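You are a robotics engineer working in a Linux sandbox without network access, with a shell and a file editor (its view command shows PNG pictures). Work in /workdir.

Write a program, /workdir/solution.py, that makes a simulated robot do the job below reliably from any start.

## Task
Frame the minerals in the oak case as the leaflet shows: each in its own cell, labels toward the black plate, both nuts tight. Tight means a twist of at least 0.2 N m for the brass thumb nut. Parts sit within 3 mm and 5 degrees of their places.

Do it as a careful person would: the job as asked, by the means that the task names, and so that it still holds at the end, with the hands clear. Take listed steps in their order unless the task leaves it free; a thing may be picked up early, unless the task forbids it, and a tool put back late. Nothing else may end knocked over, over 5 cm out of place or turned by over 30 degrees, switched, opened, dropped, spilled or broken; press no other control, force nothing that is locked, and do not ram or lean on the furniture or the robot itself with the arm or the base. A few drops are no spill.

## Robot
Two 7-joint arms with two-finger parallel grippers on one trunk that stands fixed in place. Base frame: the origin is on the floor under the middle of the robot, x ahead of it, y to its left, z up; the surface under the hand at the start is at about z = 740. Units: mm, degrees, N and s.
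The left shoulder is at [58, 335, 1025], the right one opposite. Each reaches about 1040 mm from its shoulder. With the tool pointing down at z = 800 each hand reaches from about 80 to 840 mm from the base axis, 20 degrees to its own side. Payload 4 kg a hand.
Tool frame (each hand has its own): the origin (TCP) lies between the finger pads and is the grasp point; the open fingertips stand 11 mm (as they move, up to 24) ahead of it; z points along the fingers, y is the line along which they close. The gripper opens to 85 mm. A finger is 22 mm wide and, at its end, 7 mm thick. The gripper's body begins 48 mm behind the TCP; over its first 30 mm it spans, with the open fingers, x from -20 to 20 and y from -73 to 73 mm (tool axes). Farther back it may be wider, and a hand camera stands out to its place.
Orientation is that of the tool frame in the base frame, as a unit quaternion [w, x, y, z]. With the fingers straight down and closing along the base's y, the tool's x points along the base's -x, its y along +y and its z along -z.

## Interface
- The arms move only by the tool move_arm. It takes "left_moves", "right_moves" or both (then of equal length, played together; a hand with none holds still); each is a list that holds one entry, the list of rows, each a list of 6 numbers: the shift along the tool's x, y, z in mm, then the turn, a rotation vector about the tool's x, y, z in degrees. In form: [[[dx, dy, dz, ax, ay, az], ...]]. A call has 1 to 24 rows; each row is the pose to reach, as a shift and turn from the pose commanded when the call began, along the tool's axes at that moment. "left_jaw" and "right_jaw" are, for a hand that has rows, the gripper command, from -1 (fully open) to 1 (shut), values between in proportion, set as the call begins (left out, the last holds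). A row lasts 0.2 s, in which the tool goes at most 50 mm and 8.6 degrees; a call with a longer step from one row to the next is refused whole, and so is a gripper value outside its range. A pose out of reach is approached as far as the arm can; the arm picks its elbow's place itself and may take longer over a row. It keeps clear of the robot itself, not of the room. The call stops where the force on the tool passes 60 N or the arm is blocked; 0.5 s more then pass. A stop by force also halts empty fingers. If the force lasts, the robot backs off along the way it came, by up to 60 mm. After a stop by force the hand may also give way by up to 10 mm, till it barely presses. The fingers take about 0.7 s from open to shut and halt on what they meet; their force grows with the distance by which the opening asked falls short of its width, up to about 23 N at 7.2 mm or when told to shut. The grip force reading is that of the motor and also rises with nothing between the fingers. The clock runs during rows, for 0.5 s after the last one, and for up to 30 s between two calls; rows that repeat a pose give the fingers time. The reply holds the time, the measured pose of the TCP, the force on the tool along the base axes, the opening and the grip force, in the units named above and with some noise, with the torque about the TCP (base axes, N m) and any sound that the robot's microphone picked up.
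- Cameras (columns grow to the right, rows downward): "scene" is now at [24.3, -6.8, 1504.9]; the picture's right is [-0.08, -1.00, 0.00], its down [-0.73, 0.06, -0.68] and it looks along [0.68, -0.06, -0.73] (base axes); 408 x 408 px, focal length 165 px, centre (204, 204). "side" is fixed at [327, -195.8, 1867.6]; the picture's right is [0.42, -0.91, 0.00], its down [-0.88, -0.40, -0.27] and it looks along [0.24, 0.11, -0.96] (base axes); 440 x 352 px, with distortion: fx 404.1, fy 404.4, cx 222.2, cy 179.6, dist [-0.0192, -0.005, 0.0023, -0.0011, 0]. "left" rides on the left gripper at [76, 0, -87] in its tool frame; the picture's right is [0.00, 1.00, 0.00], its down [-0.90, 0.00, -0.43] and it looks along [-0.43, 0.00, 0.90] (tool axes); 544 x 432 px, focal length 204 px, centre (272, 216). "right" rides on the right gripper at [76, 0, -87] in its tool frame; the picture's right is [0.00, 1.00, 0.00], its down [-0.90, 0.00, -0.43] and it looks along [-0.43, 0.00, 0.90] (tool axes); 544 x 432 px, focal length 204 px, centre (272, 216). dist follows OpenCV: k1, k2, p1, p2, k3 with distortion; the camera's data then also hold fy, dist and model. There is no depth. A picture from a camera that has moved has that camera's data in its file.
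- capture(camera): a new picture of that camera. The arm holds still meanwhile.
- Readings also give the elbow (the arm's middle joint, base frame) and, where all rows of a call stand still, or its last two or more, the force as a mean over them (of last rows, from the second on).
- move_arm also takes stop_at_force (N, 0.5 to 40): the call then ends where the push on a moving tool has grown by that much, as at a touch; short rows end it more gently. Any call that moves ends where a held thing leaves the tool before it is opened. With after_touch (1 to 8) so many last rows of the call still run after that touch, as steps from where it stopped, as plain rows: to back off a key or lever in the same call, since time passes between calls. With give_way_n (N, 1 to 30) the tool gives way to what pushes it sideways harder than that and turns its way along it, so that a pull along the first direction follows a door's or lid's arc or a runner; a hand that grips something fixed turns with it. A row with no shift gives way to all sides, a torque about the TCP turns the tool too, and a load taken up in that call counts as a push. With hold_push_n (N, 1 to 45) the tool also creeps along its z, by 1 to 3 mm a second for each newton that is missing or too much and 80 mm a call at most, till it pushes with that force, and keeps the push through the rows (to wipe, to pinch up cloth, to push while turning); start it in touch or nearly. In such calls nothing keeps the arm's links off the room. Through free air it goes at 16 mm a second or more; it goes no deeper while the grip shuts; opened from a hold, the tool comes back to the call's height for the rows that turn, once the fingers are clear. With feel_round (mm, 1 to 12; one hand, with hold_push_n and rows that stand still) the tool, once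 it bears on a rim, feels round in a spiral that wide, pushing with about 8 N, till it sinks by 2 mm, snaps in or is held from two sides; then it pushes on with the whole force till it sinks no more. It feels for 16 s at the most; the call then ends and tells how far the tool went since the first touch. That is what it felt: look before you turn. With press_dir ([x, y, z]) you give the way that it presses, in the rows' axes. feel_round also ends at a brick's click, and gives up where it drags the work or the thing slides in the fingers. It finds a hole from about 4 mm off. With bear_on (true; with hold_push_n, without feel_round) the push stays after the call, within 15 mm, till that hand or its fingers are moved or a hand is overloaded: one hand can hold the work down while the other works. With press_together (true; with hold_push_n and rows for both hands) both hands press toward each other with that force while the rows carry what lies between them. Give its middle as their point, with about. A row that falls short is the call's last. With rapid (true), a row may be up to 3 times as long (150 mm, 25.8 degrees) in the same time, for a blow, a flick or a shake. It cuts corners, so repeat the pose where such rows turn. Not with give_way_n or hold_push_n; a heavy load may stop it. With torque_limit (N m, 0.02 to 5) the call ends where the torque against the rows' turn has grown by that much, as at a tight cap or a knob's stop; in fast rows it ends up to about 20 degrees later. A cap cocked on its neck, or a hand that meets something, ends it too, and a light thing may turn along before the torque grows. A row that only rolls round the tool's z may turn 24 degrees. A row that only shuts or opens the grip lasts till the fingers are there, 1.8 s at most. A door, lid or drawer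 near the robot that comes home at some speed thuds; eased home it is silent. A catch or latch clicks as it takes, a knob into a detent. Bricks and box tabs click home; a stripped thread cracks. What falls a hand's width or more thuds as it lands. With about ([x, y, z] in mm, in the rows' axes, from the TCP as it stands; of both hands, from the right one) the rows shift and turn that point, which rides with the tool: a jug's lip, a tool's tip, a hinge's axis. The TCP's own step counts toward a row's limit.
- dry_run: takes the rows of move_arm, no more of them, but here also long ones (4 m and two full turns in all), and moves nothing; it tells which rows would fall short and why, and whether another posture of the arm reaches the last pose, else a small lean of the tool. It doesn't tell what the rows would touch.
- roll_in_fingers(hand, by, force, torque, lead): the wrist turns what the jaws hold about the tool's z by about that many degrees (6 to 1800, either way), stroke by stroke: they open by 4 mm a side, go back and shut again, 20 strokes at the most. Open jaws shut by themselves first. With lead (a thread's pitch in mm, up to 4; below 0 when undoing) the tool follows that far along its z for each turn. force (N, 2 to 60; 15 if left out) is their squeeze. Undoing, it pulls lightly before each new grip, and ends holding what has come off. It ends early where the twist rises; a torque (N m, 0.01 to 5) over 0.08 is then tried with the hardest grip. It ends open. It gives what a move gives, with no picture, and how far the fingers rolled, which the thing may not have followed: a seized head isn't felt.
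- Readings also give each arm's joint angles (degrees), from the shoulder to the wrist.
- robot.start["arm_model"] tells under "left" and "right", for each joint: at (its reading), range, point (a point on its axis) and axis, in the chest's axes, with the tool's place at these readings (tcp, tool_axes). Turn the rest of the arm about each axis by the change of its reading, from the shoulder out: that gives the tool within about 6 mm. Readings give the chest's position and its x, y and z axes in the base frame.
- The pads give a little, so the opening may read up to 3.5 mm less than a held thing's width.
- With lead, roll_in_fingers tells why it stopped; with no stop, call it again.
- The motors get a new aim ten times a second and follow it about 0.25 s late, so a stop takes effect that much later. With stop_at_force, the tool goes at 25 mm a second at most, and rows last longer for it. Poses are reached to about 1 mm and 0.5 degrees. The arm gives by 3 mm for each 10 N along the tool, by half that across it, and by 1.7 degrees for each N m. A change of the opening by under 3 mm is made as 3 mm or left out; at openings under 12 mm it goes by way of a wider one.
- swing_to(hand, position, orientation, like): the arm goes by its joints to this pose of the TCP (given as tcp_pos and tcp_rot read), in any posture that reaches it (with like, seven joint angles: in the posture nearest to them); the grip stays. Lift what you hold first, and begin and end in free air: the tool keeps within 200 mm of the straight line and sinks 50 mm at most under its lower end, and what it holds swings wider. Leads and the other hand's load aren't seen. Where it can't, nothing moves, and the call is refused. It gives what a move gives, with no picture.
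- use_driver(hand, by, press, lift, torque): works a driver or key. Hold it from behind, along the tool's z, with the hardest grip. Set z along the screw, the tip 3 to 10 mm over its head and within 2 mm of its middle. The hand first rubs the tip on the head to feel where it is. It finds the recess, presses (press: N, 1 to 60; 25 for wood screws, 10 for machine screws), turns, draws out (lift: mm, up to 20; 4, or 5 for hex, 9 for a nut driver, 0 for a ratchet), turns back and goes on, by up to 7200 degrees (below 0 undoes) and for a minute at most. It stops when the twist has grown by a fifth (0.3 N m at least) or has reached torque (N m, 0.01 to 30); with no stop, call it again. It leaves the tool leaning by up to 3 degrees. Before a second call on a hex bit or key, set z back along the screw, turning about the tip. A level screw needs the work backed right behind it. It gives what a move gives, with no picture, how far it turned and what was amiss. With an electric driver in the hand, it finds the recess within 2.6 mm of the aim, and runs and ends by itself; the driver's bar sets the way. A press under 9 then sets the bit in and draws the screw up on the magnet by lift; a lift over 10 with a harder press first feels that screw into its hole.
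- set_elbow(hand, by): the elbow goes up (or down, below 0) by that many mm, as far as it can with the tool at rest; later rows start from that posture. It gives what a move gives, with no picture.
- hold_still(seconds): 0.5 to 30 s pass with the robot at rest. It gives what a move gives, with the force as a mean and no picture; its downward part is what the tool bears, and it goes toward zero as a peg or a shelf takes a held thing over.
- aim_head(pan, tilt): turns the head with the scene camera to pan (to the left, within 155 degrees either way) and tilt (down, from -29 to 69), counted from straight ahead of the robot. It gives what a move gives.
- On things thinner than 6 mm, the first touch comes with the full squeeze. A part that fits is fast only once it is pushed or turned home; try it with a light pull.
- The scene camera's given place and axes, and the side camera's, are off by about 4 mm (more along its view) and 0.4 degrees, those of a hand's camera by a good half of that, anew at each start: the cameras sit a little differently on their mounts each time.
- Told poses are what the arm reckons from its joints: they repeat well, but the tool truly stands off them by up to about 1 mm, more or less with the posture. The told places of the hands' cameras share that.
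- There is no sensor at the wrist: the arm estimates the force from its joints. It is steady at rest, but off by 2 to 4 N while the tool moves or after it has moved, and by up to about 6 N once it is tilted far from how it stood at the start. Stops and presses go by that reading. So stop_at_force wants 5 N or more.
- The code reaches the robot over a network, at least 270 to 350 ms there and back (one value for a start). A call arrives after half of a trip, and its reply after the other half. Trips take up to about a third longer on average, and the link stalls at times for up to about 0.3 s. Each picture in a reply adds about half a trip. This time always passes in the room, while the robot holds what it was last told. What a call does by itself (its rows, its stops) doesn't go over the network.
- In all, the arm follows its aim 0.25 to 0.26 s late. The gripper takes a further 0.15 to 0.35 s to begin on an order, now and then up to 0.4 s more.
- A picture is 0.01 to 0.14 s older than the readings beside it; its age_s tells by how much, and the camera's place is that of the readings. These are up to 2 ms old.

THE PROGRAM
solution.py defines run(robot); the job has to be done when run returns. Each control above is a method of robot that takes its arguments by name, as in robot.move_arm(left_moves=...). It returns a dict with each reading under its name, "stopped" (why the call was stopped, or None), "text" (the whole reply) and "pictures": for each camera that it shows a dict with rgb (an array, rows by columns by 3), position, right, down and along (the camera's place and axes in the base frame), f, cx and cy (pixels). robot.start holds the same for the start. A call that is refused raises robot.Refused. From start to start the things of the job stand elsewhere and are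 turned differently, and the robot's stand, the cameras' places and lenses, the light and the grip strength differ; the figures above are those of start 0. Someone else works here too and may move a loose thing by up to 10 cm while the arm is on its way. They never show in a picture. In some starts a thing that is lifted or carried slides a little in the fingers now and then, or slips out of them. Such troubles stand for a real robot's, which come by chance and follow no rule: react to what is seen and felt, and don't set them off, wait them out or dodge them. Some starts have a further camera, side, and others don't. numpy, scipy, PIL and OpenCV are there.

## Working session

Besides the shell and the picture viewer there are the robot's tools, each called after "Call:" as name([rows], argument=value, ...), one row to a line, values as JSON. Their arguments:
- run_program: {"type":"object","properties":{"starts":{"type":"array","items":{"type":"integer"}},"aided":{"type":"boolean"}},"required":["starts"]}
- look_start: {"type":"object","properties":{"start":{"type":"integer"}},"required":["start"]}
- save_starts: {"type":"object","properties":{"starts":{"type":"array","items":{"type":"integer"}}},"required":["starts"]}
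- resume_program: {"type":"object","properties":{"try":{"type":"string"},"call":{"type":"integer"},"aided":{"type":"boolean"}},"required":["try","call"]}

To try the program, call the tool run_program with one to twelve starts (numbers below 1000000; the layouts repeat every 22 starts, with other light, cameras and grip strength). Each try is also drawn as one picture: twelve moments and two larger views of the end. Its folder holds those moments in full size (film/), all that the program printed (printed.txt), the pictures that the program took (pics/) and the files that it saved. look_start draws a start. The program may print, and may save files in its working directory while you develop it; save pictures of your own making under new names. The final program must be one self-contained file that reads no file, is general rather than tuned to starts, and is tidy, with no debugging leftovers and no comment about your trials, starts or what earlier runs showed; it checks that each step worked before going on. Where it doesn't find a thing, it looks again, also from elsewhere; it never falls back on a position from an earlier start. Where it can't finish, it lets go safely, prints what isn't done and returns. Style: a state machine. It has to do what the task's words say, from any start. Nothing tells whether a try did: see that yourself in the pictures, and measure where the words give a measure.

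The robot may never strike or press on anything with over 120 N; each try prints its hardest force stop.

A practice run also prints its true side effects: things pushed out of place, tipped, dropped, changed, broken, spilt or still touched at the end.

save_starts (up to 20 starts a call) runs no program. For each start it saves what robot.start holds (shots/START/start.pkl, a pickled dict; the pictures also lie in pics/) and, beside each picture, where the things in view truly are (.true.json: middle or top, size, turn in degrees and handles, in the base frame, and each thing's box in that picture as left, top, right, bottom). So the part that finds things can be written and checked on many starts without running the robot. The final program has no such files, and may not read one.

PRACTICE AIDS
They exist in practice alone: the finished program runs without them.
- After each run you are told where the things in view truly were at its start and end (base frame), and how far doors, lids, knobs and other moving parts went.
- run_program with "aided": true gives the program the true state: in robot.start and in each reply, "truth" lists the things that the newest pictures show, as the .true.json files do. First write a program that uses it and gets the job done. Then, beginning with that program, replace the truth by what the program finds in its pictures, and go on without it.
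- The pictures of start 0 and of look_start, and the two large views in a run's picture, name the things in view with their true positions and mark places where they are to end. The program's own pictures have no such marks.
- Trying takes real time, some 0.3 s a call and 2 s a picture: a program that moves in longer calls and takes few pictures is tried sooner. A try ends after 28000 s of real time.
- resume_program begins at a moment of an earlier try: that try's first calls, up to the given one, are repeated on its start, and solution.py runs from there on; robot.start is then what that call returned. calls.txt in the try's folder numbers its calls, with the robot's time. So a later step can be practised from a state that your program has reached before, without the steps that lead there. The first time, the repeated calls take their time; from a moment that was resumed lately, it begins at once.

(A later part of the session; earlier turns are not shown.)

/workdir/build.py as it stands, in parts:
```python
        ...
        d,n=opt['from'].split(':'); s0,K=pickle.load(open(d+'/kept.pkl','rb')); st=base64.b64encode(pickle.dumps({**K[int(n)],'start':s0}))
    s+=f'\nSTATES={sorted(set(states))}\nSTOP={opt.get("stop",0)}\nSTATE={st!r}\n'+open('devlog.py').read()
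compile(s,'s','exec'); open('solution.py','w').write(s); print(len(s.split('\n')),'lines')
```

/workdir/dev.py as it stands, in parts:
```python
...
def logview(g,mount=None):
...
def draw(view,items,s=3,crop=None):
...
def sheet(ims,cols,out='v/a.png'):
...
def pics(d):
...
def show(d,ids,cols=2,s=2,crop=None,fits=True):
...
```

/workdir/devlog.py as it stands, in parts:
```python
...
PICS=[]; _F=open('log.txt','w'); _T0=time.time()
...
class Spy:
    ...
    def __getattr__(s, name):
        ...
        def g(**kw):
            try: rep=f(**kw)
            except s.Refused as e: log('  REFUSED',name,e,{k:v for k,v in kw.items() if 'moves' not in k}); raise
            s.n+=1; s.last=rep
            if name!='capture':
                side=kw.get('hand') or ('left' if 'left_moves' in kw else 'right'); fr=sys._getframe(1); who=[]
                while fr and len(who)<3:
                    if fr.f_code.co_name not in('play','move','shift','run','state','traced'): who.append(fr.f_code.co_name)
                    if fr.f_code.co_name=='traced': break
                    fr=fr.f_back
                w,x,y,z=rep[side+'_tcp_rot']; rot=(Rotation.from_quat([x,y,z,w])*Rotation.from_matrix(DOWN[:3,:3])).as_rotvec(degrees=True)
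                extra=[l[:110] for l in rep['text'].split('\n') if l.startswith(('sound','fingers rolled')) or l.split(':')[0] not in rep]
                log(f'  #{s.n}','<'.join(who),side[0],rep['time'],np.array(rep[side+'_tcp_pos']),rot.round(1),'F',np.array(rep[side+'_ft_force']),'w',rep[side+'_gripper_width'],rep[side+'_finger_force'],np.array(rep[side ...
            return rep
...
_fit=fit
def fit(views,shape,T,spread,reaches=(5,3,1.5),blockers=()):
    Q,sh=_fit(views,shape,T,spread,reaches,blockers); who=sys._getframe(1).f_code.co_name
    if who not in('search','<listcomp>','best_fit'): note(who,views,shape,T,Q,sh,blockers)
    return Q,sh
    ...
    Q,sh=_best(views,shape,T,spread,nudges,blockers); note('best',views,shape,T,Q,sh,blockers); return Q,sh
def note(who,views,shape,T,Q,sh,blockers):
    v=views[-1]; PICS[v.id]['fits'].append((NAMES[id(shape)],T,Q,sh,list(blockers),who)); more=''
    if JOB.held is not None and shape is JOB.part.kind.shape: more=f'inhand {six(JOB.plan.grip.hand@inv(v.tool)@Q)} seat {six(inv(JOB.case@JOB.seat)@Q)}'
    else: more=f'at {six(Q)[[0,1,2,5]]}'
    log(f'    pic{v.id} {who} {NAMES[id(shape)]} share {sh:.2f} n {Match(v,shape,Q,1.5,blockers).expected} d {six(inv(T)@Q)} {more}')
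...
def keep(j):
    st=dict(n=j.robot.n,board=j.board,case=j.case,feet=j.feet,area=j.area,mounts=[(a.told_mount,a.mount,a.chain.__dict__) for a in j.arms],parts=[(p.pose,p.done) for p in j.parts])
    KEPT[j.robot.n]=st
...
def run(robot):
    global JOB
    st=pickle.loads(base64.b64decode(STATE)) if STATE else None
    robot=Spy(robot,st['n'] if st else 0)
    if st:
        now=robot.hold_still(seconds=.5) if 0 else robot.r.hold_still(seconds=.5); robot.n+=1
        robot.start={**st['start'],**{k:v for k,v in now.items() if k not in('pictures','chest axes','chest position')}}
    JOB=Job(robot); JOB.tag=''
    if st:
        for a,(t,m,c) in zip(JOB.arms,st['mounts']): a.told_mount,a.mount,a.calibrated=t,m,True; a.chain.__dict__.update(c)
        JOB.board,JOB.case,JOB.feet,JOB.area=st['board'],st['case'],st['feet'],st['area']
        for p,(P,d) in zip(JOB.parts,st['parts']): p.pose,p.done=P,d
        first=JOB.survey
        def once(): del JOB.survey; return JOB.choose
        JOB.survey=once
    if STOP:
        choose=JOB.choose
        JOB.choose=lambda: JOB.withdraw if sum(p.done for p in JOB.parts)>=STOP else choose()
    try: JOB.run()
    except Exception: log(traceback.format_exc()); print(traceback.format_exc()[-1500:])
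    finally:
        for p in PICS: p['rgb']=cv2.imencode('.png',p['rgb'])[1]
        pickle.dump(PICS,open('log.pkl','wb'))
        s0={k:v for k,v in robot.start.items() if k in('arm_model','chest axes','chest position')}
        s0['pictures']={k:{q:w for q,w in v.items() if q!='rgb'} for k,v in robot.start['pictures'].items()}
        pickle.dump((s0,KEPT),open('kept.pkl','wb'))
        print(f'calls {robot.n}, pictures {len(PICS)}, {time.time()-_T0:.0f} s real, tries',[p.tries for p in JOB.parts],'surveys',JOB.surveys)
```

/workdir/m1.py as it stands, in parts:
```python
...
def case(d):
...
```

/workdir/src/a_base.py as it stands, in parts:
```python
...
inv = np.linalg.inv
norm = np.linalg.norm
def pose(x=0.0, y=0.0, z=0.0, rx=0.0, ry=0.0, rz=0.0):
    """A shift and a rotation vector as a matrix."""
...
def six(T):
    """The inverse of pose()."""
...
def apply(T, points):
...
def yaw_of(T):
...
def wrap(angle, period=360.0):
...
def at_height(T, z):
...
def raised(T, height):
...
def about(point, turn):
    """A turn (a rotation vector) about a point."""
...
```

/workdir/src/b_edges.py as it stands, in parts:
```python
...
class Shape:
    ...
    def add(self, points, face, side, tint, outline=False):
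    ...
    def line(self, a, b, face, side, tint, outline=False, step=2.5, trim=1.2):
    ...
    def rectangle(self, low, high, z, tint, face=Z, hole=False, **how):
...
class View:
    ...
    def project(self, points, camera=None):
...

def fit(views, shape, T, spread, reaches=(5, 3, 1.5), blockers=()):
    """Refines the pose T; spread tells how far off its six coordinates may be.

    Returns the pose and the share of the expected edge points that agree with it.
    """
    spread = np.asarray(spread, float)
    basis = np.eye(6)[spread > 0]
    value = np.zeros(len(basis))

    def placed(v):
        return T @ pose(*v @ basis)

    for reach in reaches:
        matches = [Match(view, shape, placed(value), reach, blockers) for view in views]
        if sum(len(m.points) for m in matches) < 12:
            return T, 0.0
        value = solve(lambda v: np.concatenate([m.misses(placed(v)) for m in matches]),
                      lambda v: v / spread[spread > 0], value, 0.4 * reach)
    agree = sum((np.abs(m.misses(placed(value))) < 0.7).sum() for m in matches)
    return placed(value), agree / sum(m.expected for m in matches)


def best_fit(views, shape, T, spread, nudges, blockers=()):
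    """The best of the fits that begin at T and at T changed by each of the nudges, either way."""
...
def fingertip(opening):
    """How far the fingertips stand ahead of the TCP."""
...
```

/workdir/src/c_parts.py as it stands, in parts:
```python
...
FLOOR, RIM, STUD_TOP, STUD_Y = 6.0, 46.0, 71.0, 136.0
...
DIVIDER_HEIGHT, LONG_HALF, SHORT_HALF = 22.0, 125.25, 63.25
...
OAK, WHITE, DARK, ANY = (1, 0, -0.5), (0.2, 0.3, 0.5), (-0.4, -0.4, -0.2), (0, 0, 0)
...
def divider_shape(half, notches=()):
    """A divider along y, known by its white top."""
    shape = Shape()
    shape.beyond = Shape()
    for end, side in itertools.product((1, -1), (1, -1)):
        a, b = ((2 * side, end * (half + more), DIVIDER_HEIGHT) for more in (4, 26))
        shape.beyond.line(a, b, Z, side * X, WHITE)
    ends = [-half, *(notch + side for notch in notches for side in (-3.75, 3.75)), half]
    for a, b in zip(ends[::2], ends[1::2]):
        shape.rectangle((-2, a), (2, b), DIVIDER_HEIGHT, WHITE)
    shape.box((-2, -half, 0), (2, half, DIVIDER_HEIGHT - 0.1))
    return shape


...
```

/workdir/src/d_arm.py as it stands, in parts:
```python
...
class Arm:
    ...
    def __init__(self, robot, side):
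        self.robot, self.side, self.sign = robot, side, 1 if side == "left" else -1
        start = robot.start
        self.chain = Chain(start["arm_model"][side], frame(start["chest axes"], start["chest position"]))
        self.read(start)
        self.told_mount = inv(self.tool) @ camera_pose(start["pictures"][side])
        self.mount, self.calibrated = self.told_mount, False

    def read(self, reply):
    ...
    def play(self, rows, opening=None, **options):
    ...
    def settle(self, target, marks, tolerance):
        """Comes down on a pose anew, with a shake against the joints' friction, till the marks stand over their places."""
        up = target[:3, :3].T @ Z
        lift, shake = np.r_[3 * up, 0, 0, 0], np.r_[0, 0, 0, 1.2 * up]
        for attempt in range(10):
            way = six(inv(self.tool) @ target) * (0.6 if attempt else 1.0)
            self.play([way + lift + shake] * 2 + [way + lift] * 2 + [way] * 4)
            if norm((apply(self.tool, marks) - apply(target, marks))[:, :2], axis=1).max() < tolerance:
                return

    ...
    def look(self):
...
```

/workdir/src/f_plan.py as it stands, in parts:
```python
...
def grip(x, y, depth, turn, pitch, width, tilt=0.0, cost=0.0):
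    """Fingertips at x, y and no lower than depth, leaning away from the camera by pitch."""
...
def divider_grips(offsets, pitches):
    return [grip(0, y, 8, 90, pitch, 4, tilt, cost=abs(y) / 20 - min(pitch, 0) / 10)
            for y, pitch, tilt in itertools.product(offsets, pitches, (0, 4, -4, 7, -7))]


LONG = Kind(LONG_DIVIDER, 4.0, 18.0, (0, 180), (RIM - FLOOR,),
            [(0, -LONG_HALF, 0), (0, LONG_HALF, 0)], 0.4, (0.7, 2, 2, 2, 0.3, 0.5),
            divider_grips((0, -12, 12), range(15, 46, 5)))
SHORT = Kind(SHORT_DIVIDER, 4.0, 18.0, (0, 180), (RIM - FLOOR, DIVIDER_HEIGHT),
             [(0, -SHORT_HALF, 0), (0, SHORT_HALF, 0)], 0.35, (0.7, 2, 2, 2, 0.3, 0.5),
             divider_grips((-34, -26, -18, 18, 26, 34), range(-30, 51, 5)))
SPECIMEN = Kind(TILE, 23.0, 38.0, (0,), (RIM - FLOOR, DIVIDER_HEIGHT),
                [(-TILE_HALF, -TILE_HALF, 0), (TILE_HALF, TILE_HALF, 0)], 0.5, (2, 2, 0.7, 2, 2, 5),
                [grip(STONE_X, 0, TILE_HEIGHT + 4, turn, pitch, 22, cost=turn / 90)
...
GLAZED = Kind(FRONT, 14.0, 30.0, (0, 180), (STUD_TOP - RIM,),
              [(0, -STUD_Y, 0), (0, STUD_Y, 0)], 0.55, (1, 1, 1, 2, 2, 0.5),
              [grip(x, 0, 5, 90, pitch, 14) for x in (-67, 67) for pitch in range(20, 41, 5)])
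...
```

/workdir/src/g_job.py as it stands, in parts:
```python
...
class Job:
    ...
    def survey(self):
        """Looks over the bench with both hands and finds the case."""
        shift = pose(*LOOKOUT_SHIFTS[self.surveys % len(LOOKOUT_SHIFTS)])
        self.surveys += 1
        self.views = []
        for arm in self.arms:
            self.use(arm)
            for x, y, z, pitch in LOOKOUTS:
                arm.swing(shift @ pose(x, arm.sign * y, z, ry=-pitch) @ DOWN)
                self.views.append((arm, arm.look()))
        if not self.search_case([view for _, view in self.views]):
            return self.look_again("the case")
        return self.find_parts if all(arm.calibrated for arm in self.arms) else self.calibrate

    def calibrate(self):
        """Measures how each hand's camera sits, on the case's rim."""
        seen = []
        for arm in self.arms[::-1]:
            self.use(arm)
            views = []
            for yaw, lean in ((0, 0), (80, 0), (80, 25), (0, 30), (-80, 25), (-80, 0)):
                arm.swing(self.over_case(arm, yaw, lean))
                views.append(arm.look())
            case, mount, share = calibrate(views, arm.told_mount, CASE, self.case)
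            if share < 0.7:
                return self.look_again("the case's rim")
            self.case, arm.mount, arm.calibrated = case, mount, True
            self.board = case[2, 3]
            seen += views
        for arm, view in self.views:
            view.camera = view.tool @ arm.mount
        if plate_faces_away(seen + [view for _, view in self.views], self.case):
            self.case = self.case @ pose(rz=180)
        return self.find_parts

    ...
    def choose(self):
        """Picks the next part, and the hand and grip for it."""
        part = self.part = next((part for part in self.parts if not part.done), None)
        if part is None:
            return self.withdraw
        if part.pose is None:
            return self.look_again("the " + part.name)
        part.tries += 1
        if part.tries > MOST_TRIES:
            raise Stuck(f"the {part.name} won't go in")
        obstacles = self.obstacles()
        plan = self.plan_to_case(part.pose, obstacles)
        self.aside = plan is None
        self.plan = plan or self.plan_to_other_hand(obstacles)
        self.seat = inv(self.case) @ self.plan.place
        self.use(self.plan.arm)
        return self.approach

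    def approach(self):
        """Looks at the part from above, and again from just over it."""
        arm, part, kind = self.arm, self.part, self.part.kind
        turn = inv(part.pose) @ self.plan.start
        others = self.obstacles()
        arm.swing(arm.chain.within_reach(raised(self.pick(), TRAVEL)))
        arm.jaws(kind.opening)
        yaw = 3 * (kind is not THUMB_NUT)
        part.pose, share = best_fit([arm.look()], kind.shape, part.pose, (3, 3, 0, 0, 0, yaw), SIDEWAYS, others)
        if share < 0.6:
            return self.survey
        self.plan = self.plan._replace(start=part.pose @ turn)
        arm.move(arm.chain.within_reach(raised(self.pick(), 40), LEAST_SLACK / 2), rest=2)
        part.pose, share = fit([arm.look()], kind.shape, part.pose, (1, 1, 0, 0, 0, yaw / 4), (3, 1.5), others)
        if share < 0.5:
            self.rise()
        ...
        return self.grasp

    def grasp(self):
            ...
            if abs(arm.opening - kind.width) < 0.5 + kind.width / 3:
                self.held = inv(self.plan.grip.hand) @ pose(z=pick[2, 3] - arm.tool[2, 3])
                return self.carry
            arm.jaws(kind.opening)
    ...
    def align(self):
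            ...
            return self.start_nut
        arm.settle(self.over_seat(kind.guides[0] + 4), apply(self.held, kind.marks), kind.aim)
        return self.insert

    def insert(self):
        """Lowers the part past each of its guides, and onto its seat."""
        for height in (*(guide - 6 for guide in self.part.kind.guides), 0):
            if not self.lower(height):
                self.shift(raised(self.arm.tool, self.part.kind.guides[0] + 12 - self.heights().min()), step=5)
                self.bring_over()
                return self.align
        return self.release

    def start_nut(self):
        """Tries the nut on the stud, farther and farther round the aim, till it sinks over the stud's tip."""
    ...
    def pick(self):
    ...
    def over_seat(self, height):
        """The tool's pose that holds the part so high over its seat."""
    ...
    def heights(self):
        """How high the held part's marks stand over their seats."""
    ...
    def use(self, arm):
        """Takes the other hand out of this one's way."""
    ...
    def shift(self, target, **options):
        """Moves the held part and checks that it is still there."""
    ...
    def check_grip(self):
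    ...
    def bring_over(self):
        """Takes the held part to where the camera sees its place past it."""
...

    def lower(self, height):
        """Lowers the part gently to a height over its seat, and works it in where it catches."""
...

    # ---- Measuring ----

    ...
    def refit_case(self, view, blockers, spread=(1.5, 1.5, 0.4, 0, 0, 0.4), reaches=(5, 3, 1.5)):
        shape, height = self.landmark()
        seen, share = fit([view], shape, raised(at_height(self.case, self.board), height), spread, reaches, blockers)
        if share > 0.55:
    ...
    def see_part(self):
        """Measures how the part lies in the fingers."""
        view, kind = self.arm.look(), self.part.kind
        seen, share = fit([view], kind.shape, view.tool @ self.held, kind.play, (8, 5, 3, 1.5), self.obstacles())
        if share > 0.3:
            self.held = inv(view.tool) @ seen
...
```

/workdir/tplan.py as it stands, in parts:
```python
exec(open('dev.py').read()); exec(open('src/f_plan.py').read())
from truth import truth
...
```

```bash
cd /workdir; sed -n '153,208p' runs/029_start0/log.txt | cut -c1-200; cat > t.py <<'EOF'
exec(open('dev.py').read())
L=pics('runs/029_start0')
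for i in (22,24,25,26,27,31,35,47,48,49,50,51,53,54,57,58,60,64,66,72,74,75):
    g=L[i]; print(i,g['tag'],[(t['name'][:5],t['centre'],t['yaw'],t.get('tilt'),t.get('foot_top_z')) for t in g['truth'] if 'divider' in t['name'] and t['centre'][0]<600 and (i<28 or t['name'][0]=='s') and (i<40 or t['centre'][1]>-60)])
show('runs/029_start0',(22,25,31,47,50,51),3,1)
EOF
python t.py
```

```text
  #114 bring_over<carry r 289.2 [ 540.9 -105.2  876.2] [  0.2 -15.1   1. ] F [-2.   0.8  0.1] w 4.0 18.8 [ 51  35  34 100 -21  38  -8]  
align short divider [178s]
    pic39 see_part SHORT_DIVIDER share 0.98 n 58 d [-0.21  0.83 -1.7  -0.75 -0.01 -0.03] inhand [-0.21  0.83 -1.89 -0.75 -0.01 -0.03] seat [ 0.36  1.84 84.13 -0.67  0.01  0.25]
    pic39 refit_case CASE share 0.97 n 467 d [ 0.02 -0.1  -0.16  0.    0.    0.02] at [ 564.51 -104.12  749.75    0.79]
  #116 align r 291.6 [ 538.3 -104.6  836.9] [  0.5 -15.6   0.7] F [-2.2 -0.1 -0.3] w 4.0 19.6 [ 50  38  31 104 -24  30  -7]  
    pic40 see_part SHORT_DIVIDER share 1.00 n 58 d [-0.01  0.36 -1.09 -0.28 -0.   -0.01] inhand [-0.22  1.18 -2.99 -1.03 -0.01 -0.04] seat [-0.23 -0.33 44.17 -0.3   0.36 -0.19]
    pic40 refit_case CASE share 0.99 n 436 d [-0.23  0.02  0.03  0.    0.    0.03] at [ 564.28 -104.1   749.94    0.82]
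  #118 settle<align r 294.6 [ 538.6 -104.1  836.6] [ -0.  -16.1   1.3] F [-2.2 -1.   0.2] w 4.0 19.3 [ 50  38  31 104 -23  30  -7]  
  #119 settle<align r 297.0 [ 538.1 -105.3  836.4] [ -0.1 -16.1   0.8] F [-1.1  0.   0.6] w 4.0 19.7 [ 50  38  31 104 -23  30  -8]  
  #120 settle<align r 299.6 [ 538.5 -104.9  836.9] [ -0.  -15.6   0.8] F [-2.2  0.3  0.2] w 4.0 18.7 [ 50  38  31 103 -23  31  -8]  
  #121 settle<align r 302.0 [ 537.9 -104.4  836.9] [ -0.  -16.1   0.8] F [-2.3  0.3  0.2] w 4.0 19.3 [ 50  38  31 104 -23  30  -8]  
insert short divider [186s]
  #122 lower<insert r 303.7 [ 538.5 -104.5  825.8] [ -0.  -16.2   0.8] F [-1.7 -1.8 -0.4] w 4.0 19.4 [ 50  39  30 104 -24  28  -7]  
    pic41 see_part SHORT_DIVIDER share 1.00 n 58 d [ 0.01  0.22 -0.67  0.02  0.    0.09] inhand [-0.2   1.39 -3.66 -1.01 -0.01  0.05] seat [-0.09  0.68 32.12  0.18 -0.16 -0.07]
  #124 lower<insert r 306.2 [ 538.8 -104.4  808.5] [ -0.  -16.2   0.7] F [-0.2  0.4 -0.6] w 4.0 19.5 [ 48  40  28 105 -25  25  -7]  
    pic42 see_part SHORT_DIVIDER share 1.00 n 54 d [ 0.    0.   -0.18  0.39  0.    0.03] inhand [-0.2   1.39 -3.84 -0.62 -0.01  0.08] seat [-0.16  1.15 14.8   0.68 -0.13 -0.06]
  #126 lower<insert r 308.8 [ 538.7 -104.1  791.2] [ -0.  -16.1   0.8] F [-0.6 -0.3 -0.5] w 4.0 18.8 [ 47  42  26 105 -26  23  -6]  
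    pic43 see_part SHORT_DIVIDER share 1.00 n 50 d [ 0.01 -0.   -0.42 -0.03  0.    0.04] inhand [-0.19  1.38 -4.26 -0.65 -0.01  0.12] seat [-0.45  0.95 -2.69  0.57 -0.17  0.01]
release short divider [193s]
  #128 jaws<release r 311.5 [ 538.7 -104.1  791.4] [ -0.  -16.1   0.8] F [-1.6 -0.4 -0.8] w 12.8 0.0 [ 47  42  26 105 -26  23  -6]  
  #129 rise<release r 313.1 [ 537.8 -104.2  821.8] [ -0.  -16.1   0.7] F [-2.8 -0.3 -0.7] w 12.8 0.0 [ 49  39  29 104 -24  27  -8]  
  #130 rise<release r 315.0 [ 537.7 -104.8  910.5] [ -0.  -16.1   0.8] F [-0.2  0.7  0.5] w 12.8 0.1 [ 54  31  37  99 -18  41 -11]  
verify short divider [196s]
    pic44 refit_case CASE share 0.98 n 559 d [ 0.13  0.06 -0.03  0.    0.   -0.  ] at [ 564.41 -104.04  749.87    0.82]
    pic44 verify SHORT_DIVIDER share 1.00 n 96 d [ 0.47 -0.   -0.18  0.    0.   -0.08] at [ 564.4  -103.57  755.7    90.74]
choose short divider [196s]
  #132 swing<use<choose r 319.7 [ 350.1 -379.8 1029.8] [ 0.3 -0.1 -0.1] F [-2.9 -1.3 -1.2] w 12.8 0.1 [ -4   0   7 110   0  70  10]  
  PLAN short divider left aside False cost 3.6 tip [  0.   -18.    12.65] pitch 25 tilt 0 yaw pick -89 put 1 slack 44 219
approach short divider [198s]
  #133 swing<approach l 324.4 [740.5  86.5 909.9] [-19.4 -19.9 -87.7] F [0.5 1.1 1.5] w 85.1 0.1 [  8  63  -3  32 -22  81  82]  
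  #134 jaws<approach l 327.1 [740.5  86.9 909.6] [-19.4 -19.8 -87.6] F [0.7 1.  1.7] w 18.5 0.0 [  8  63  -3  32 -22  81  82]  
    pic45 best SHORT_DIVIDER share 1.00 n 104 d [ 0.06 -0.27  0.    0.    0.   -0.04] at [740.94  58.52 749.91   0.89]
  #136 approach l 329.5 [739.4  87.7 824.9] [-19.6 -19.6 -87.7] F [1.6 0.1 1.6] w 18.5 0.1 [  9  66  -2  40 -24  71  87]  
    pic46 approach SHORT_DIVIDER share 1.00 n 104 d [ 0.02 -0.09  0.    0.    0.    0.  ] at [740.97  58.44 749.91   0.89]
grasp short divider [203s]
  #138 grasp l 332.7 [740.  87. 784.] [-19.6 -19.6 -87.7] F [0.3 0.2 1.5] w 18.5 0.1 [  9  69  -2  41 -24  67  89]  
  #139 jaws<grasp l 335.2 [740.   87.  784.1] [-19.5 -19.7 -87.2] F [0.3 0.9 1. ] w 4.0 19.4 [  9  69  -2  42 -24  67  89]  
carry short divider [206s]
  #140 carry l 337.0 [740.5  86.9 809.1] [-19.4 -19.5 -87.2] F [ 0.9 -0.3  0.1] w 4.0 19.3 [  9  68  -2  40 -24  69  87]  
  #141 carry l 338.7 [740.1  86.4 867.2] [-19.4 -19.5 -87.2] F [-1.2  1.1 -0.9] w 4.0 19.2 [  9  64  -2  37 -23  75  84]  
  #142 bring_over<carry l 342.5 [534.7 -42.1 874.9] [  0.5 -25.    0.7] F [1.4 0.4 2.4] w 4.0 19.3 [ 77  47  51  91 -30  38 -22]  
align short divider [211s]
    pic47 see_part SHORT_DIVIDER share 0.98 n 58 d [ 0.17 -0.73  0.06  0.19  0.01  0.04] inhand [ 0.17 -0.73  0.61  0.19  0.01  0.04] seat [-0.8  -0.73 84.56  0.34  0.31 -0.01]
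    pic47 refit_case CASE share 0.94 n 466 d [-1.33 -0.13 -1.12  0.    0.    0.03] at [ 563.08 -104.19  748.79    0.85]
  #144 align l 344.9 [534.7 -42.8 833.8] [  0.1 -24.8   0.8] F [ 0.1 -0.8  3.3] w 4.0 19.2 [ 75  50  48  93 -32  33 -21]  
    pic48 see_part SHORT_DIVIDER share 1.00 n 58 d [ 0.01 -0.17  0.26  0.28  0.    0.01] inhand [ 0.18 -0.9   0.87  0.47  0.01  0.05] seat [ 0.32  0.38 45.3   0.46 -0.1  -0.01]
    pic48 refit_case CASE share 0.95 n 392 d [ 0.19  0.07 -1.15  0.    0.   -0.06] at [ 563.26 -104.11  748.75    0.79]
  #146 settle<align l 347.9 [534.2 -42.8 833. ] [  0.1 -24.2   0.8] F [-2.4 -0.9  2.7] w 4.0 19.9 [ 74  50  47  93 -32  33 -21]  
  #147 settle<align l 350.3 [535.4 -42.1 832.7] [ -0.  -24.2   0.8] F [-0.8 -1.   2.4] w 4.0 20.0 [ 74  50  47  93 -32  33 -21]  
insert short divider [216s]
  #148 lower<insert l 352.0 [534.2 -42.9 822.6] [ -0.  -24.5   0.9] F [-3.9 -1.   4.7] w 4.0 19.2 [ 74  51  46  93 -33  32 -21]  
    pic49 see_part SHORT_DIVIDER share 1.00 n 58 d [-0.04  1.29  1.25  0.59 -0.    0.02] inhand [0.14 0.38 2.13 1.06 0.01 0.07] seat [-0.13  0.6  35.01  0.74 -0.14  0.18]
  #150 lower<insert l 354.9 [534.9 -41.9 800.7] [ -0.  -24.2   0.9] F [-0.9 -1.   2.6] w 4.0 19.2 [ 73  52  44  94 -34  29 -20]  
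    pic50 see_part SHORT_DIVIDER share 1.00 n 54 d [ 0.03 -0.05  2.1   1.18  0.   -0.03] inhand [0.17 0.29 4.23 2.24 0.01 0.04] seat [-0.47  1.18 15.02  1.73 -0.15  0.15]
  #152 lower<insert l 356.9 [534.8 -42.5 799.6] [ -0.  -24.2   0.8] F [-1.  -0.1  2.8] w 4.0 19.0 [ 73  53  44  94 -34  29 -20] stopped in row 3 (left hand): the force on the tool changed by as much a
    pic51 see_part SHORT_DIVIDER share 1.00 n 60 d [0.   2.07 2.15 0.99 0.   0.04] inhand [0.17 2.27 6.46 3.22 0.01 0.08] seat [ 0.44  3.11 16.13  2.74 -0.16  0.17]
22 align long divider [('long ', [564.0, -104.0, 851.0], -89.0, 0, [840.0, 862.0])]
24 insert long divider [('long ', [563.0, -105.0, 801.0], -89.0, 3, [784.0, 817.0])]
25 insert long divider [('long ', [563.0, -105.0, 784.0], -89.0, 6, [760.0, 808.0])]
26 insert long divider [('long ', [563.0, -105.0, 770.0], -89.0, 2, [755.0, 784.0])]
27 insert long divider [('long ', [563.0, -104.0, 768.0], -89.0, 0, [757.0, 780.0])]
31 align short divider [('short', [564.0, -167.0, 851.0], -179.0, 1, [839.0, 862.0])]
35 insert short divider [('short', [563.0, -167.0, 767.0], -179.0, 0, [755.0, 778.0])]
47 align short divider [('short', [563.0, -42.0, 850.0], 1.0, 0, [839.0, 862.0])]
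48 align short divider [('short', [563.0, -43.0, 810.0], 1.0, 0, [799.0, 821.0])]
49 insert short divider [('short', [563.0, -42.0, 800.0], 1.0, 3, [785.0, 815.0])]
50 insert short divider [('short', [563.0, -42.0, 783.0], 1.0, 15, [756.0, 810.0])]
51 insert short divider [('short', [563.0, -43.0, 782.0], 1.0, 15, [755.0, 809.0])]
53 insert short divider [('short', [563.0, -42.0, 780.0], 1.0, 13, [755.0, 805.0])]
54 align short divider [('short', [562.0, -42.0, 847.0], 0.0, 6, [829.0, 864.0])]
57 insert short divider [('short', [563.0, -42.0, 778.0], 1.0, 7, [760.0, 796.0])]
58 insert short divider [('short', [563.0, -42.0, 777.0], 0.0, 7, [758.0, 795.0])]
60 insert short divider [('short', [563.0, -42.0, 771.0], 1.0, 5, [755.0, 787.0])]
64 insert short divider [('short', [563.0, -42.0, 784.0], 1.0, 17, [755.0, 813.0])]
66 insert short divider [('short', [564.0, -41.0, 780.0], 1.0, 14, [755.0, 806.0])]
72 insert short divider [('short', [563.0, -42.0, 793.0], 1.0, 8, [773.0, 813.0])]
74 insert short divider [('short', [563.0, -42.0, 792.0], 1.0, 8, [773.0, 812.0])]
75 align short divider [('short', [562.0, -39.0, 845.0], 3.0, 9, [833.0, 858.0])]
```

View /workdir/v/a.png

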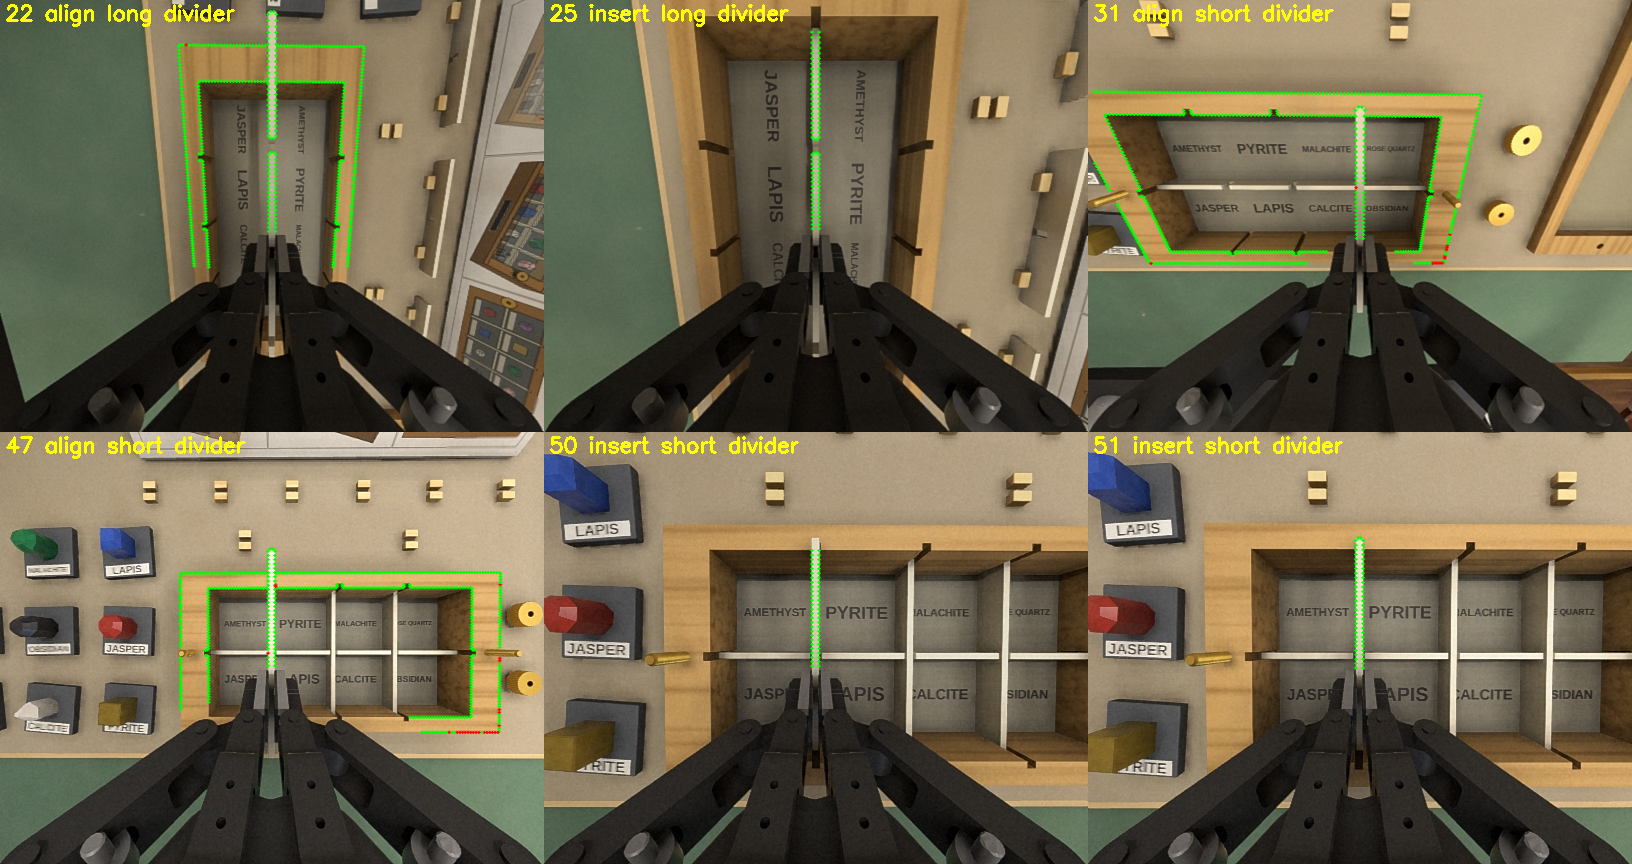

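```bash
cd /workdir; cat > t.py <<'EOF'
exec(open('dev.py').read())
L=pics('runs/029_start0'); ims=[]
for i in (31,32,35,39,40,43,47,48,49,50,54,57):
    g=L[i]; v=logview(g); Q=g['fits'][0][2]
    im=np.ascontiguousarray(draw(v,[],4,(252,215,292,365)))
    im=(255*(im/255)**.6).astype(np.uint8)
    uv=v.project(apply(Q,[(0,-63.25,22)]))[0]; y=int((uv[1]+.5-215)*4); cv2.line(im,(0,y),(30,y),(255,0,0),1)
    cv2.putText(im,str(i),(5,20),0,.7,(255,255,0),2); ims.append(im)
sheet(ims,12)
EOF
python t.py
```

```text
(no output)
```

View /workdir/v/a.png

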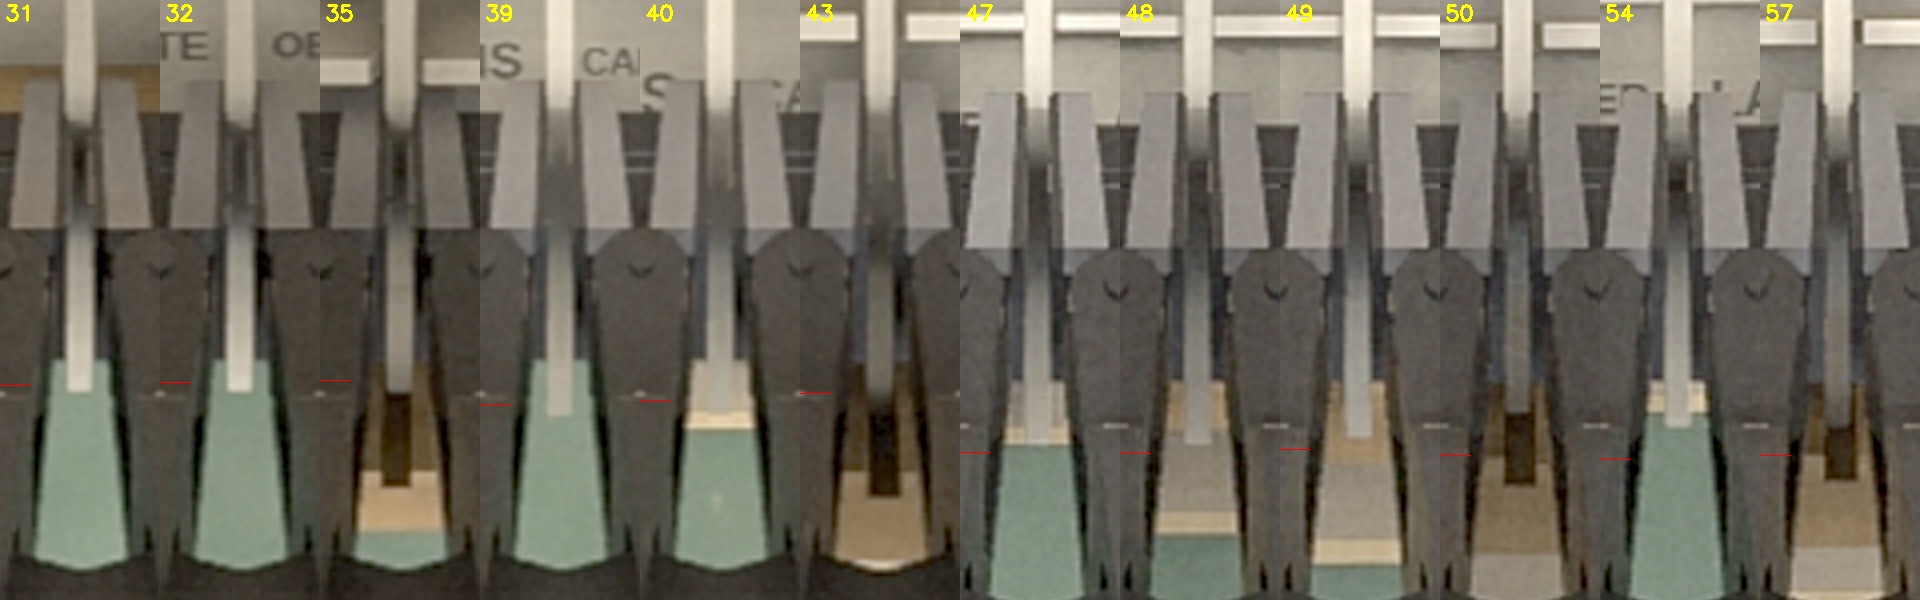

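```bash
cd /workdir; python - <<'EOF'
s=open('src/b_edges.py').read()
s=s.replace('''def fit(views, shape, T, spread, reaches=(5, 3, 1.5), blockers=()):
    """Refines the pose T; spread tells how far off its six coordinates may be.
''','''def fit(views, shape, T, spread, reaches=(5, 3, 1.5), blockers=(), centre=(0, 0, 0)):
    """Refines the pose T; spread tells how far it may be shifted, and turned about the centre.
''')
s=s.replace('''    value = np.zeros(len(basis))

    def placed(v):
        return T @ pose(*v @ basis)
''','''    value = np.zeros(len(basis))

    def placed(v):
        step = v @ basis
        return T @ pose(*step[:3]) @ about(np.asarray(centre, float), step[3:])
''')
open('src/b_edges.py','w').write(s)

s=open('src/c_parts.py').read()
s=s.replace('''        shape.rectangle((-2, a), (2, b), DIVIDER_HEIGHT, WHITE)
''','''        shape.rectangle((-2, a), (2, b), DIVIDER_HEIGHT, WHITE)
        shape.add([(x, y, DIVIDER_HEIGHT) for x in (-0.3, 0.3) for y in (a, b)], Z, [-Y, Y] * 2, WHITE)
''')
open('src/c_parts.py','w').write(s)

s=open('src/f_plan.py').read()
s=s.replace("0.4, (0.7, 2, 2, 2, 0.3, 0.5),","0.5, (0.7, 0.5, 0.5, 5, 0.3, 0.5),")
s=s.replace("0.35, (0.7, 2, 2, 2, 0.3, 0.5),","0.4, (0.7, 0.1, 0, 5, 0.3, 0.5),")
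s=s.replace("(0, 180), (RIM - FLOOR, DIVIDER_HEIGHT),","(0, 180), (RIM - FLOOR,),")
s=s.replace("divider_grips((-34, -26, -18, 18, 26, 34), range(-30, 51, 5)))","divider_grips((-26, -18), range(25, 51, 5)))")
s=s.replace("cost=abs(y) / 20 - min(pitch, 0) / 10","cost=abs(y) / 20")
s=s.replace("0.5, (2, 2, 0.7, 2, 2, 5),","0.6, (1.5, 1.5, 0.5, 2, 4, 5),")
s=s.replace("(1, 1, 1, 2, 2, 0.5)","(1, 1, 1, 3, 2, 0.5)")
open('src/f_plan.py','w').write(s)

s=open('src/d_arm.py').read()
s=s.replace("self.mount, self.calibrated = self.told_mount, False","self.mount = self.told_mount\n        self.board = None        # the board's height as this arm finds it, once it is calibrated")
s=s.replace("for attempt in range(10):","for attempt in range(6):")
open('src/d_arm.py','w').write(s)

s=open('src/g_job.py').read()
s=s.replace("all(arm.calibrated for arm in self.arms)","all(arm.board for arm in self.arms)")
s=s.replace('''            self.case, arm.mount, arm.calibrated = case, mount, True
            self.board = case[2, 3]
            seen += views
''','''            self.case, arm.mount, arm.board = case, mount, case[2, 3]
            seen += views
        self.board = np.mean([arm.board for arm in self.arms])
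''')
s=s.replace('''        obstacles = self.obstacles()
        plan = self.plan_to_case''','''        self.case = at_height(self.case, self.board)
        obstacles = self.obstacles()
        plan = self.plan_to_case''')
s=s.replace('''        self.use(self.plan.arm)
''','''        self.use(self.plan.arm)
        self.case = at_height(self.case, self.arm.board)
''')
s=s.replace('''        part.pose, share = best_fit([arm.look()], kind.shape, part.pose, (3''','''        part.pose, share = best_fit([arm.look()], kind.shape, at_height(part.pose, arm.board), (3''')
s=s.replace("raised(at_height(self.case, self.board), height)","at_height(self.case, self.arm.board + height)")
s=s.replace('''                self.held = inv(self.plan.grip.hand) @ pose(z=pick[2, 3] - arm.tool[2, 3])
''','''                missed = (inv(arm.tool) @ pick)[:3, 3]
                self.held = pose(missed[0], 0, missed[2]) @ inv(self.plan.grip.hand)
''')
s=s.replace("self.over_seat(kind.guides[0] + 4), apply(self.held, kind.marks), kind.aim)\n        return self.insert","self.over_seat(kind.guides[0] + 2), apply(self.held, kind.marks), kind.aim)\n        return self.insert")
a=s.index('    def insert(self)'); b=s.index('    def start_nut')
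s=s[:a]+'''    def insert(self):
        """Lowers the part past each of its guides, and onto its seat."""
        guides = self.part.kind.guides
        if all(self.lower_to(guide + 2) and self.work_in(guide) for guide in guides) and self.lower_to(-1.5):
            return self.release
        self.shift(raised(self.arm.tool, guides[0] + 8 - self.heights().min()), step=5)
        self.bring_over()
        return self.align

'''+s[b:]
a=s.index('    def lower(self'); b=s.index('    # ---- Measuring')
s=s[:a]+'''    def lower_to(self, height):
        """Lowers the part gently and in stages, keeping it level. Tells whether it got down to that height."""
        stalls = 0
        while self.heights().max() > max(height, 0) + 2:
            before = self.heights().mean()
            stage = height if before - height < 20 else before - 15
            self.shift(self.over_seat(stage), step=3, stop_at_force=6)
            self.see_part()
            stalls += self.heights().mean() > before - 3
            if stalls > 2:
                return False
        return True

    def work_in(self, guide):
        """Wiggles the part down past a guide. Where it catches it tips in the fingers, so both ends are watched."""
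        for size in (0.8, 1.3):
            self.wiggle(size, self.heights().max() - guide + 3.5)
            self.see_part()
            before = self.heights()
            if before.max() < guide - 2.3:
                return True
            self.shift(raised(self.arm.tool, -3), step=3, stop_at_force=6, rest=1)
            self.see_part()
            if (before - self.heights()).min() > 1.5 and self.heights().max() < guide - 1:
                return True
            if np.ptp(self.heights()) > 12:
                break
        return False

    def wiggle(self, size, depth):
        shares = np.arange(1, 25) / 24
        steps = [pose(*size * np.array([1.5 * np.sin(3 * a), 1.2 * np.sin(2 * a)]), -depth * share, rz=size * 0.5 * np.sin(a))
                 for share, a in zip(shares, 2 * np.pi * shares)]
        self.arm.play([six(self.held @ step @ inv(self.held)) for step in steps])
        self.check_grip()

'''+s[b:]
s=s.replace('''        seen, share = fit([view], kind.shape, view.tool @ self.held, kind.play, (8, 5, 3, 1.5), self.obstacles())
''','''        pads = apply(inv(self.held), (fingertip(kind.width) - 6) * Z)
        seen, share = fit([view], kind.shape, view.tool @ self.held, kind.play, (8, 5, 3, 1.5), self.obstacles(), pads)
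''')
open('src/g_job.py','w').write(s)

s=open('devlog.py').read()
s=s.replace("def fit(views,shape,T,spread,reaches=(5,3,1.5),blockers=()):\n    Q,sh=_fit(views,shape,T,spread,reaches,blockers)","def fit(views,shape,T,spread,reaches=(5,3,1.5),blockers=(),centre=(0,0,0)):\n    Q,sh=_fit(views,shape,T,spread,reaches,blockers,centre)")
s=s.replace("(a.told_mount,a.mount,a.chain.__dict__)","(a.told_mount,a.mount,a.chain.__dict__,a.board)").replace("for a,(t,m,c) in zip(JOB.arms,st['mounts']): a.told_mount,a.mount,a.calibrated=t,m,True","for a,(t,m,c,b) in zip(JOB.arms,st['mounts']): a.told_mount,a.mount,a.board=t,m,b")
s=s.replace("""seat {six(inv(JOB.case@JOB.seat)@Q)}'""","""seat {six(inv(JOB.case@JOB.seat)@Q)}'+true(PICS[v.id],Q)""")
s=s.replace("def note(","""def true(g,Q):
    T=[t for t in g['truth'] or [] if JOB.part.name.split()[-1][:4] in t['name'] and JOB.part.name[:4] in t['name']]
    if not T: return ''
    t=min(T,key=lambda t:norm(t['centre']-Q[:3,3])); return f" TRUE tilt {t.get('tilt')} foot {t['foot_top_z'][0]-755:.0f} yaw {wrap(t['yaw']+90-yaw_of(Q),90):.0f}"
def note(""")
s=s.replace("if who not in('search','<listcomp>','best_fit')","if who not in('search','<listcomp>','best_fit','search_case')")
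s=s.replace("(rep['stopped'] or '')[:110]","(rep['stopped'] or '').replace('the force on the tool changed by as much as was asked','TOUCH').split('; the commanded')[0][:110]")
open('devlog.py','w').write(s)
EOF
timeout 550 python tplan.py 2>&1 | cut -c1-200
```

```text
0 R90/15 R0/25y-18 R0/25y-18 L0/25y-18 L0/0 R0/0 L0/10 [16 L0/0 [-53. 197.] R0/0] L0/0 L0/0 L0/0 L0/10 R90/20 R-45/0 R-45/0 0.9
1 R90/15 R0/25y-18 R0/25y-18 L0/25y-18 L0/0 L0/0 L0/0 L0/5 L0/0 L0/0 L0/0 L0/0 R90/20 R45/0 R45/0 0.2
2 L-90/20 L0/40y-18t7s9 L0/35y-18s10 L0/25y-18s16 L0/0 L0/0 L0/0 L0/5 L0/0 L0/0 L0/0 L0/0 R90/20 [179 L-90/10 [-64. 313.] L0/0] R45/0 4.2
3 R90/15 R0/25y-18s29 L0/30y-18 L0/25y-18 L0/0 L0/0 L0/0 L0/10 L0/0 L0/0 L0/0 L0/0 R90/20 R-45/0 R-45/0 0.2
4 R90/15 R0/25y-18 R0/25y-18 L0/25y-18 L0/0 R0/0 L0/10 R0/10s24 L0/0 L0/0 R0/0 R0/10 R90/20 R45/0 R45/0 0.2
5 R90/15 R0/25y-18 R0/25y-18 L0/25y-18 L0/0 L0/0 L0/0 L0/10 L0/0 L0/0 L0/0 L0/0 R90/20 R45/0 R45/0 0.2
6 R90/15 R0/25y-18 R0/25y-18 L0/25y-18s16 L0/0 R0/0 L0/10 [21 L0/0 [-48. 191.] R0/0] L0/0 L0/0 L0/0 L0/10 R90/20 R45/0 R45/0 1.4
7 R90/15 R0/25y-18 L0/30y-18 L0/25y-18 L0/0 R0/0 L0/0 L0/10 L0/0 L0/0 L0/0 L0/5 R90/20 R-45/0 R-45/0 0.2
8 R90/15 R0/25y-18 R0/25y-18 R0/40y-18t4s22 L0/0 L0/0 L0/10 L0/10 L0/0 L0/10 L0/0 L0/0 R90/20 [181 L-90/10 [-61. 228.] L0/0] R45/0 6.3
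9 R90/20 R0/25y-18s17 R0/35y-18s12 L0/25y-18t4s15 L0/0 L0/0 L0/10 L0/10s18 L0/0 L0/0 L0/0 L0/5 R90/20 R45/0s16 R45/0 0.2
10 L-90/15 L0/40y-18s19 L0/25y-18 L0/25y-18 L0/0 L0/0 L0/0 L0/0 L0/0 L0/0 L0/0 L0/0 R90/20 [181 R45/10 [-59. 229.] L0/0] R-45/0 4.4
11 R90/15 R0/25y-18s13 L0/30y-18 L0/25y-18 L0/0 R0/0 L0/5 L0/10s23 L0/0 L0/0 L0/0 L0/5 R90/20 R-45/0 R-45/0 0.3
12 R90/15 R0/25y-18 R0/25y-18 R0/40y-18s30 L0/0 R0/0 L0/5 L0/10s24 L0/0 L0/0 L0/0 L0/5 R90/20 R45/0 R45/0 0.2
13 R90/15 R0/25y-18s26 R0/25y-18 R0/35y-18s19 L0/10 R0/0 L0/25 [18 L0/0 [-56. 202.] R0/0] L0/0 L0/10 R0/5 R0/20 R90/20 R45/0 R45/0 0.8
14 R90/15 R0/25y-18s23 R0/25y-18s20 L0/25y-18 L0/0 R0/0 L0/10 L0/10s15 L0/0 L0/0 L0/0 L0/10 R90/20 R-45/0 R-45/0 0.2
15 R90/15 R0/25y-18 R0/25y-18 L0/25y-18 L0/0 L0/0 L0/0 L0/10 L0/0 L0/0 L0/0 L0/0 R90/20 R45/0 R45/0 0.2
16 R90/15 R0/25y-18 R0/25y-18 R0/40y-18 L0/0 L0/0 L0/5 L0/10 L0/0 L0/5 L0/0 L0/0 R90/20 R45/0s27 R45/0 0.4
17 R90/15 R0/25y-18s23 R0/25y-18s26 L0/30y-18s11 L0/0 R0/0 L0/15 [20 L0/0 [-47. 192.] R0/0] L0/0 L0/0 L0/5 L0/15 R90/20 R45/0 R45/0 0.8
18 R90/15 R0/25y-18 R0/25y-18 R0/25y-18 L0/0 R0/0 L0/5 L0/10 L0/0 L0/0 L0/0 L0/5 R90/20 R45/0 R45/0 0.2
19 R90/15 R0/25y-18s22 R0/25y-18 L0/30y-18s24 L0/0 R0/0 L0/20 R0/10s18 L0/0 L0/0 R0/0 R0/15 R90/20 R45/0 R45/0 0.3
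20 L-90/15 R0/25y-18s15 L0/25y-18 L0/25y-18 L0/0 L0/0 L0/0 L0/0 L0/0 L0/0 L0/0 L0/0 R90/20 R45/0s13 R-45/0 0.3
21 R90/15 R0/25y-18 R0/25y-18 R0/40y-18s18 L0/0 R0/0 L0/15 [19 L0/0 [-57. 202.] R0/0] L0/0 L0/5 L0/5 L0/15 R90/20 R45/0 R45/0 0.9
```

```bash
cd /workdir; python build.py
```

```text
1328 lines
```

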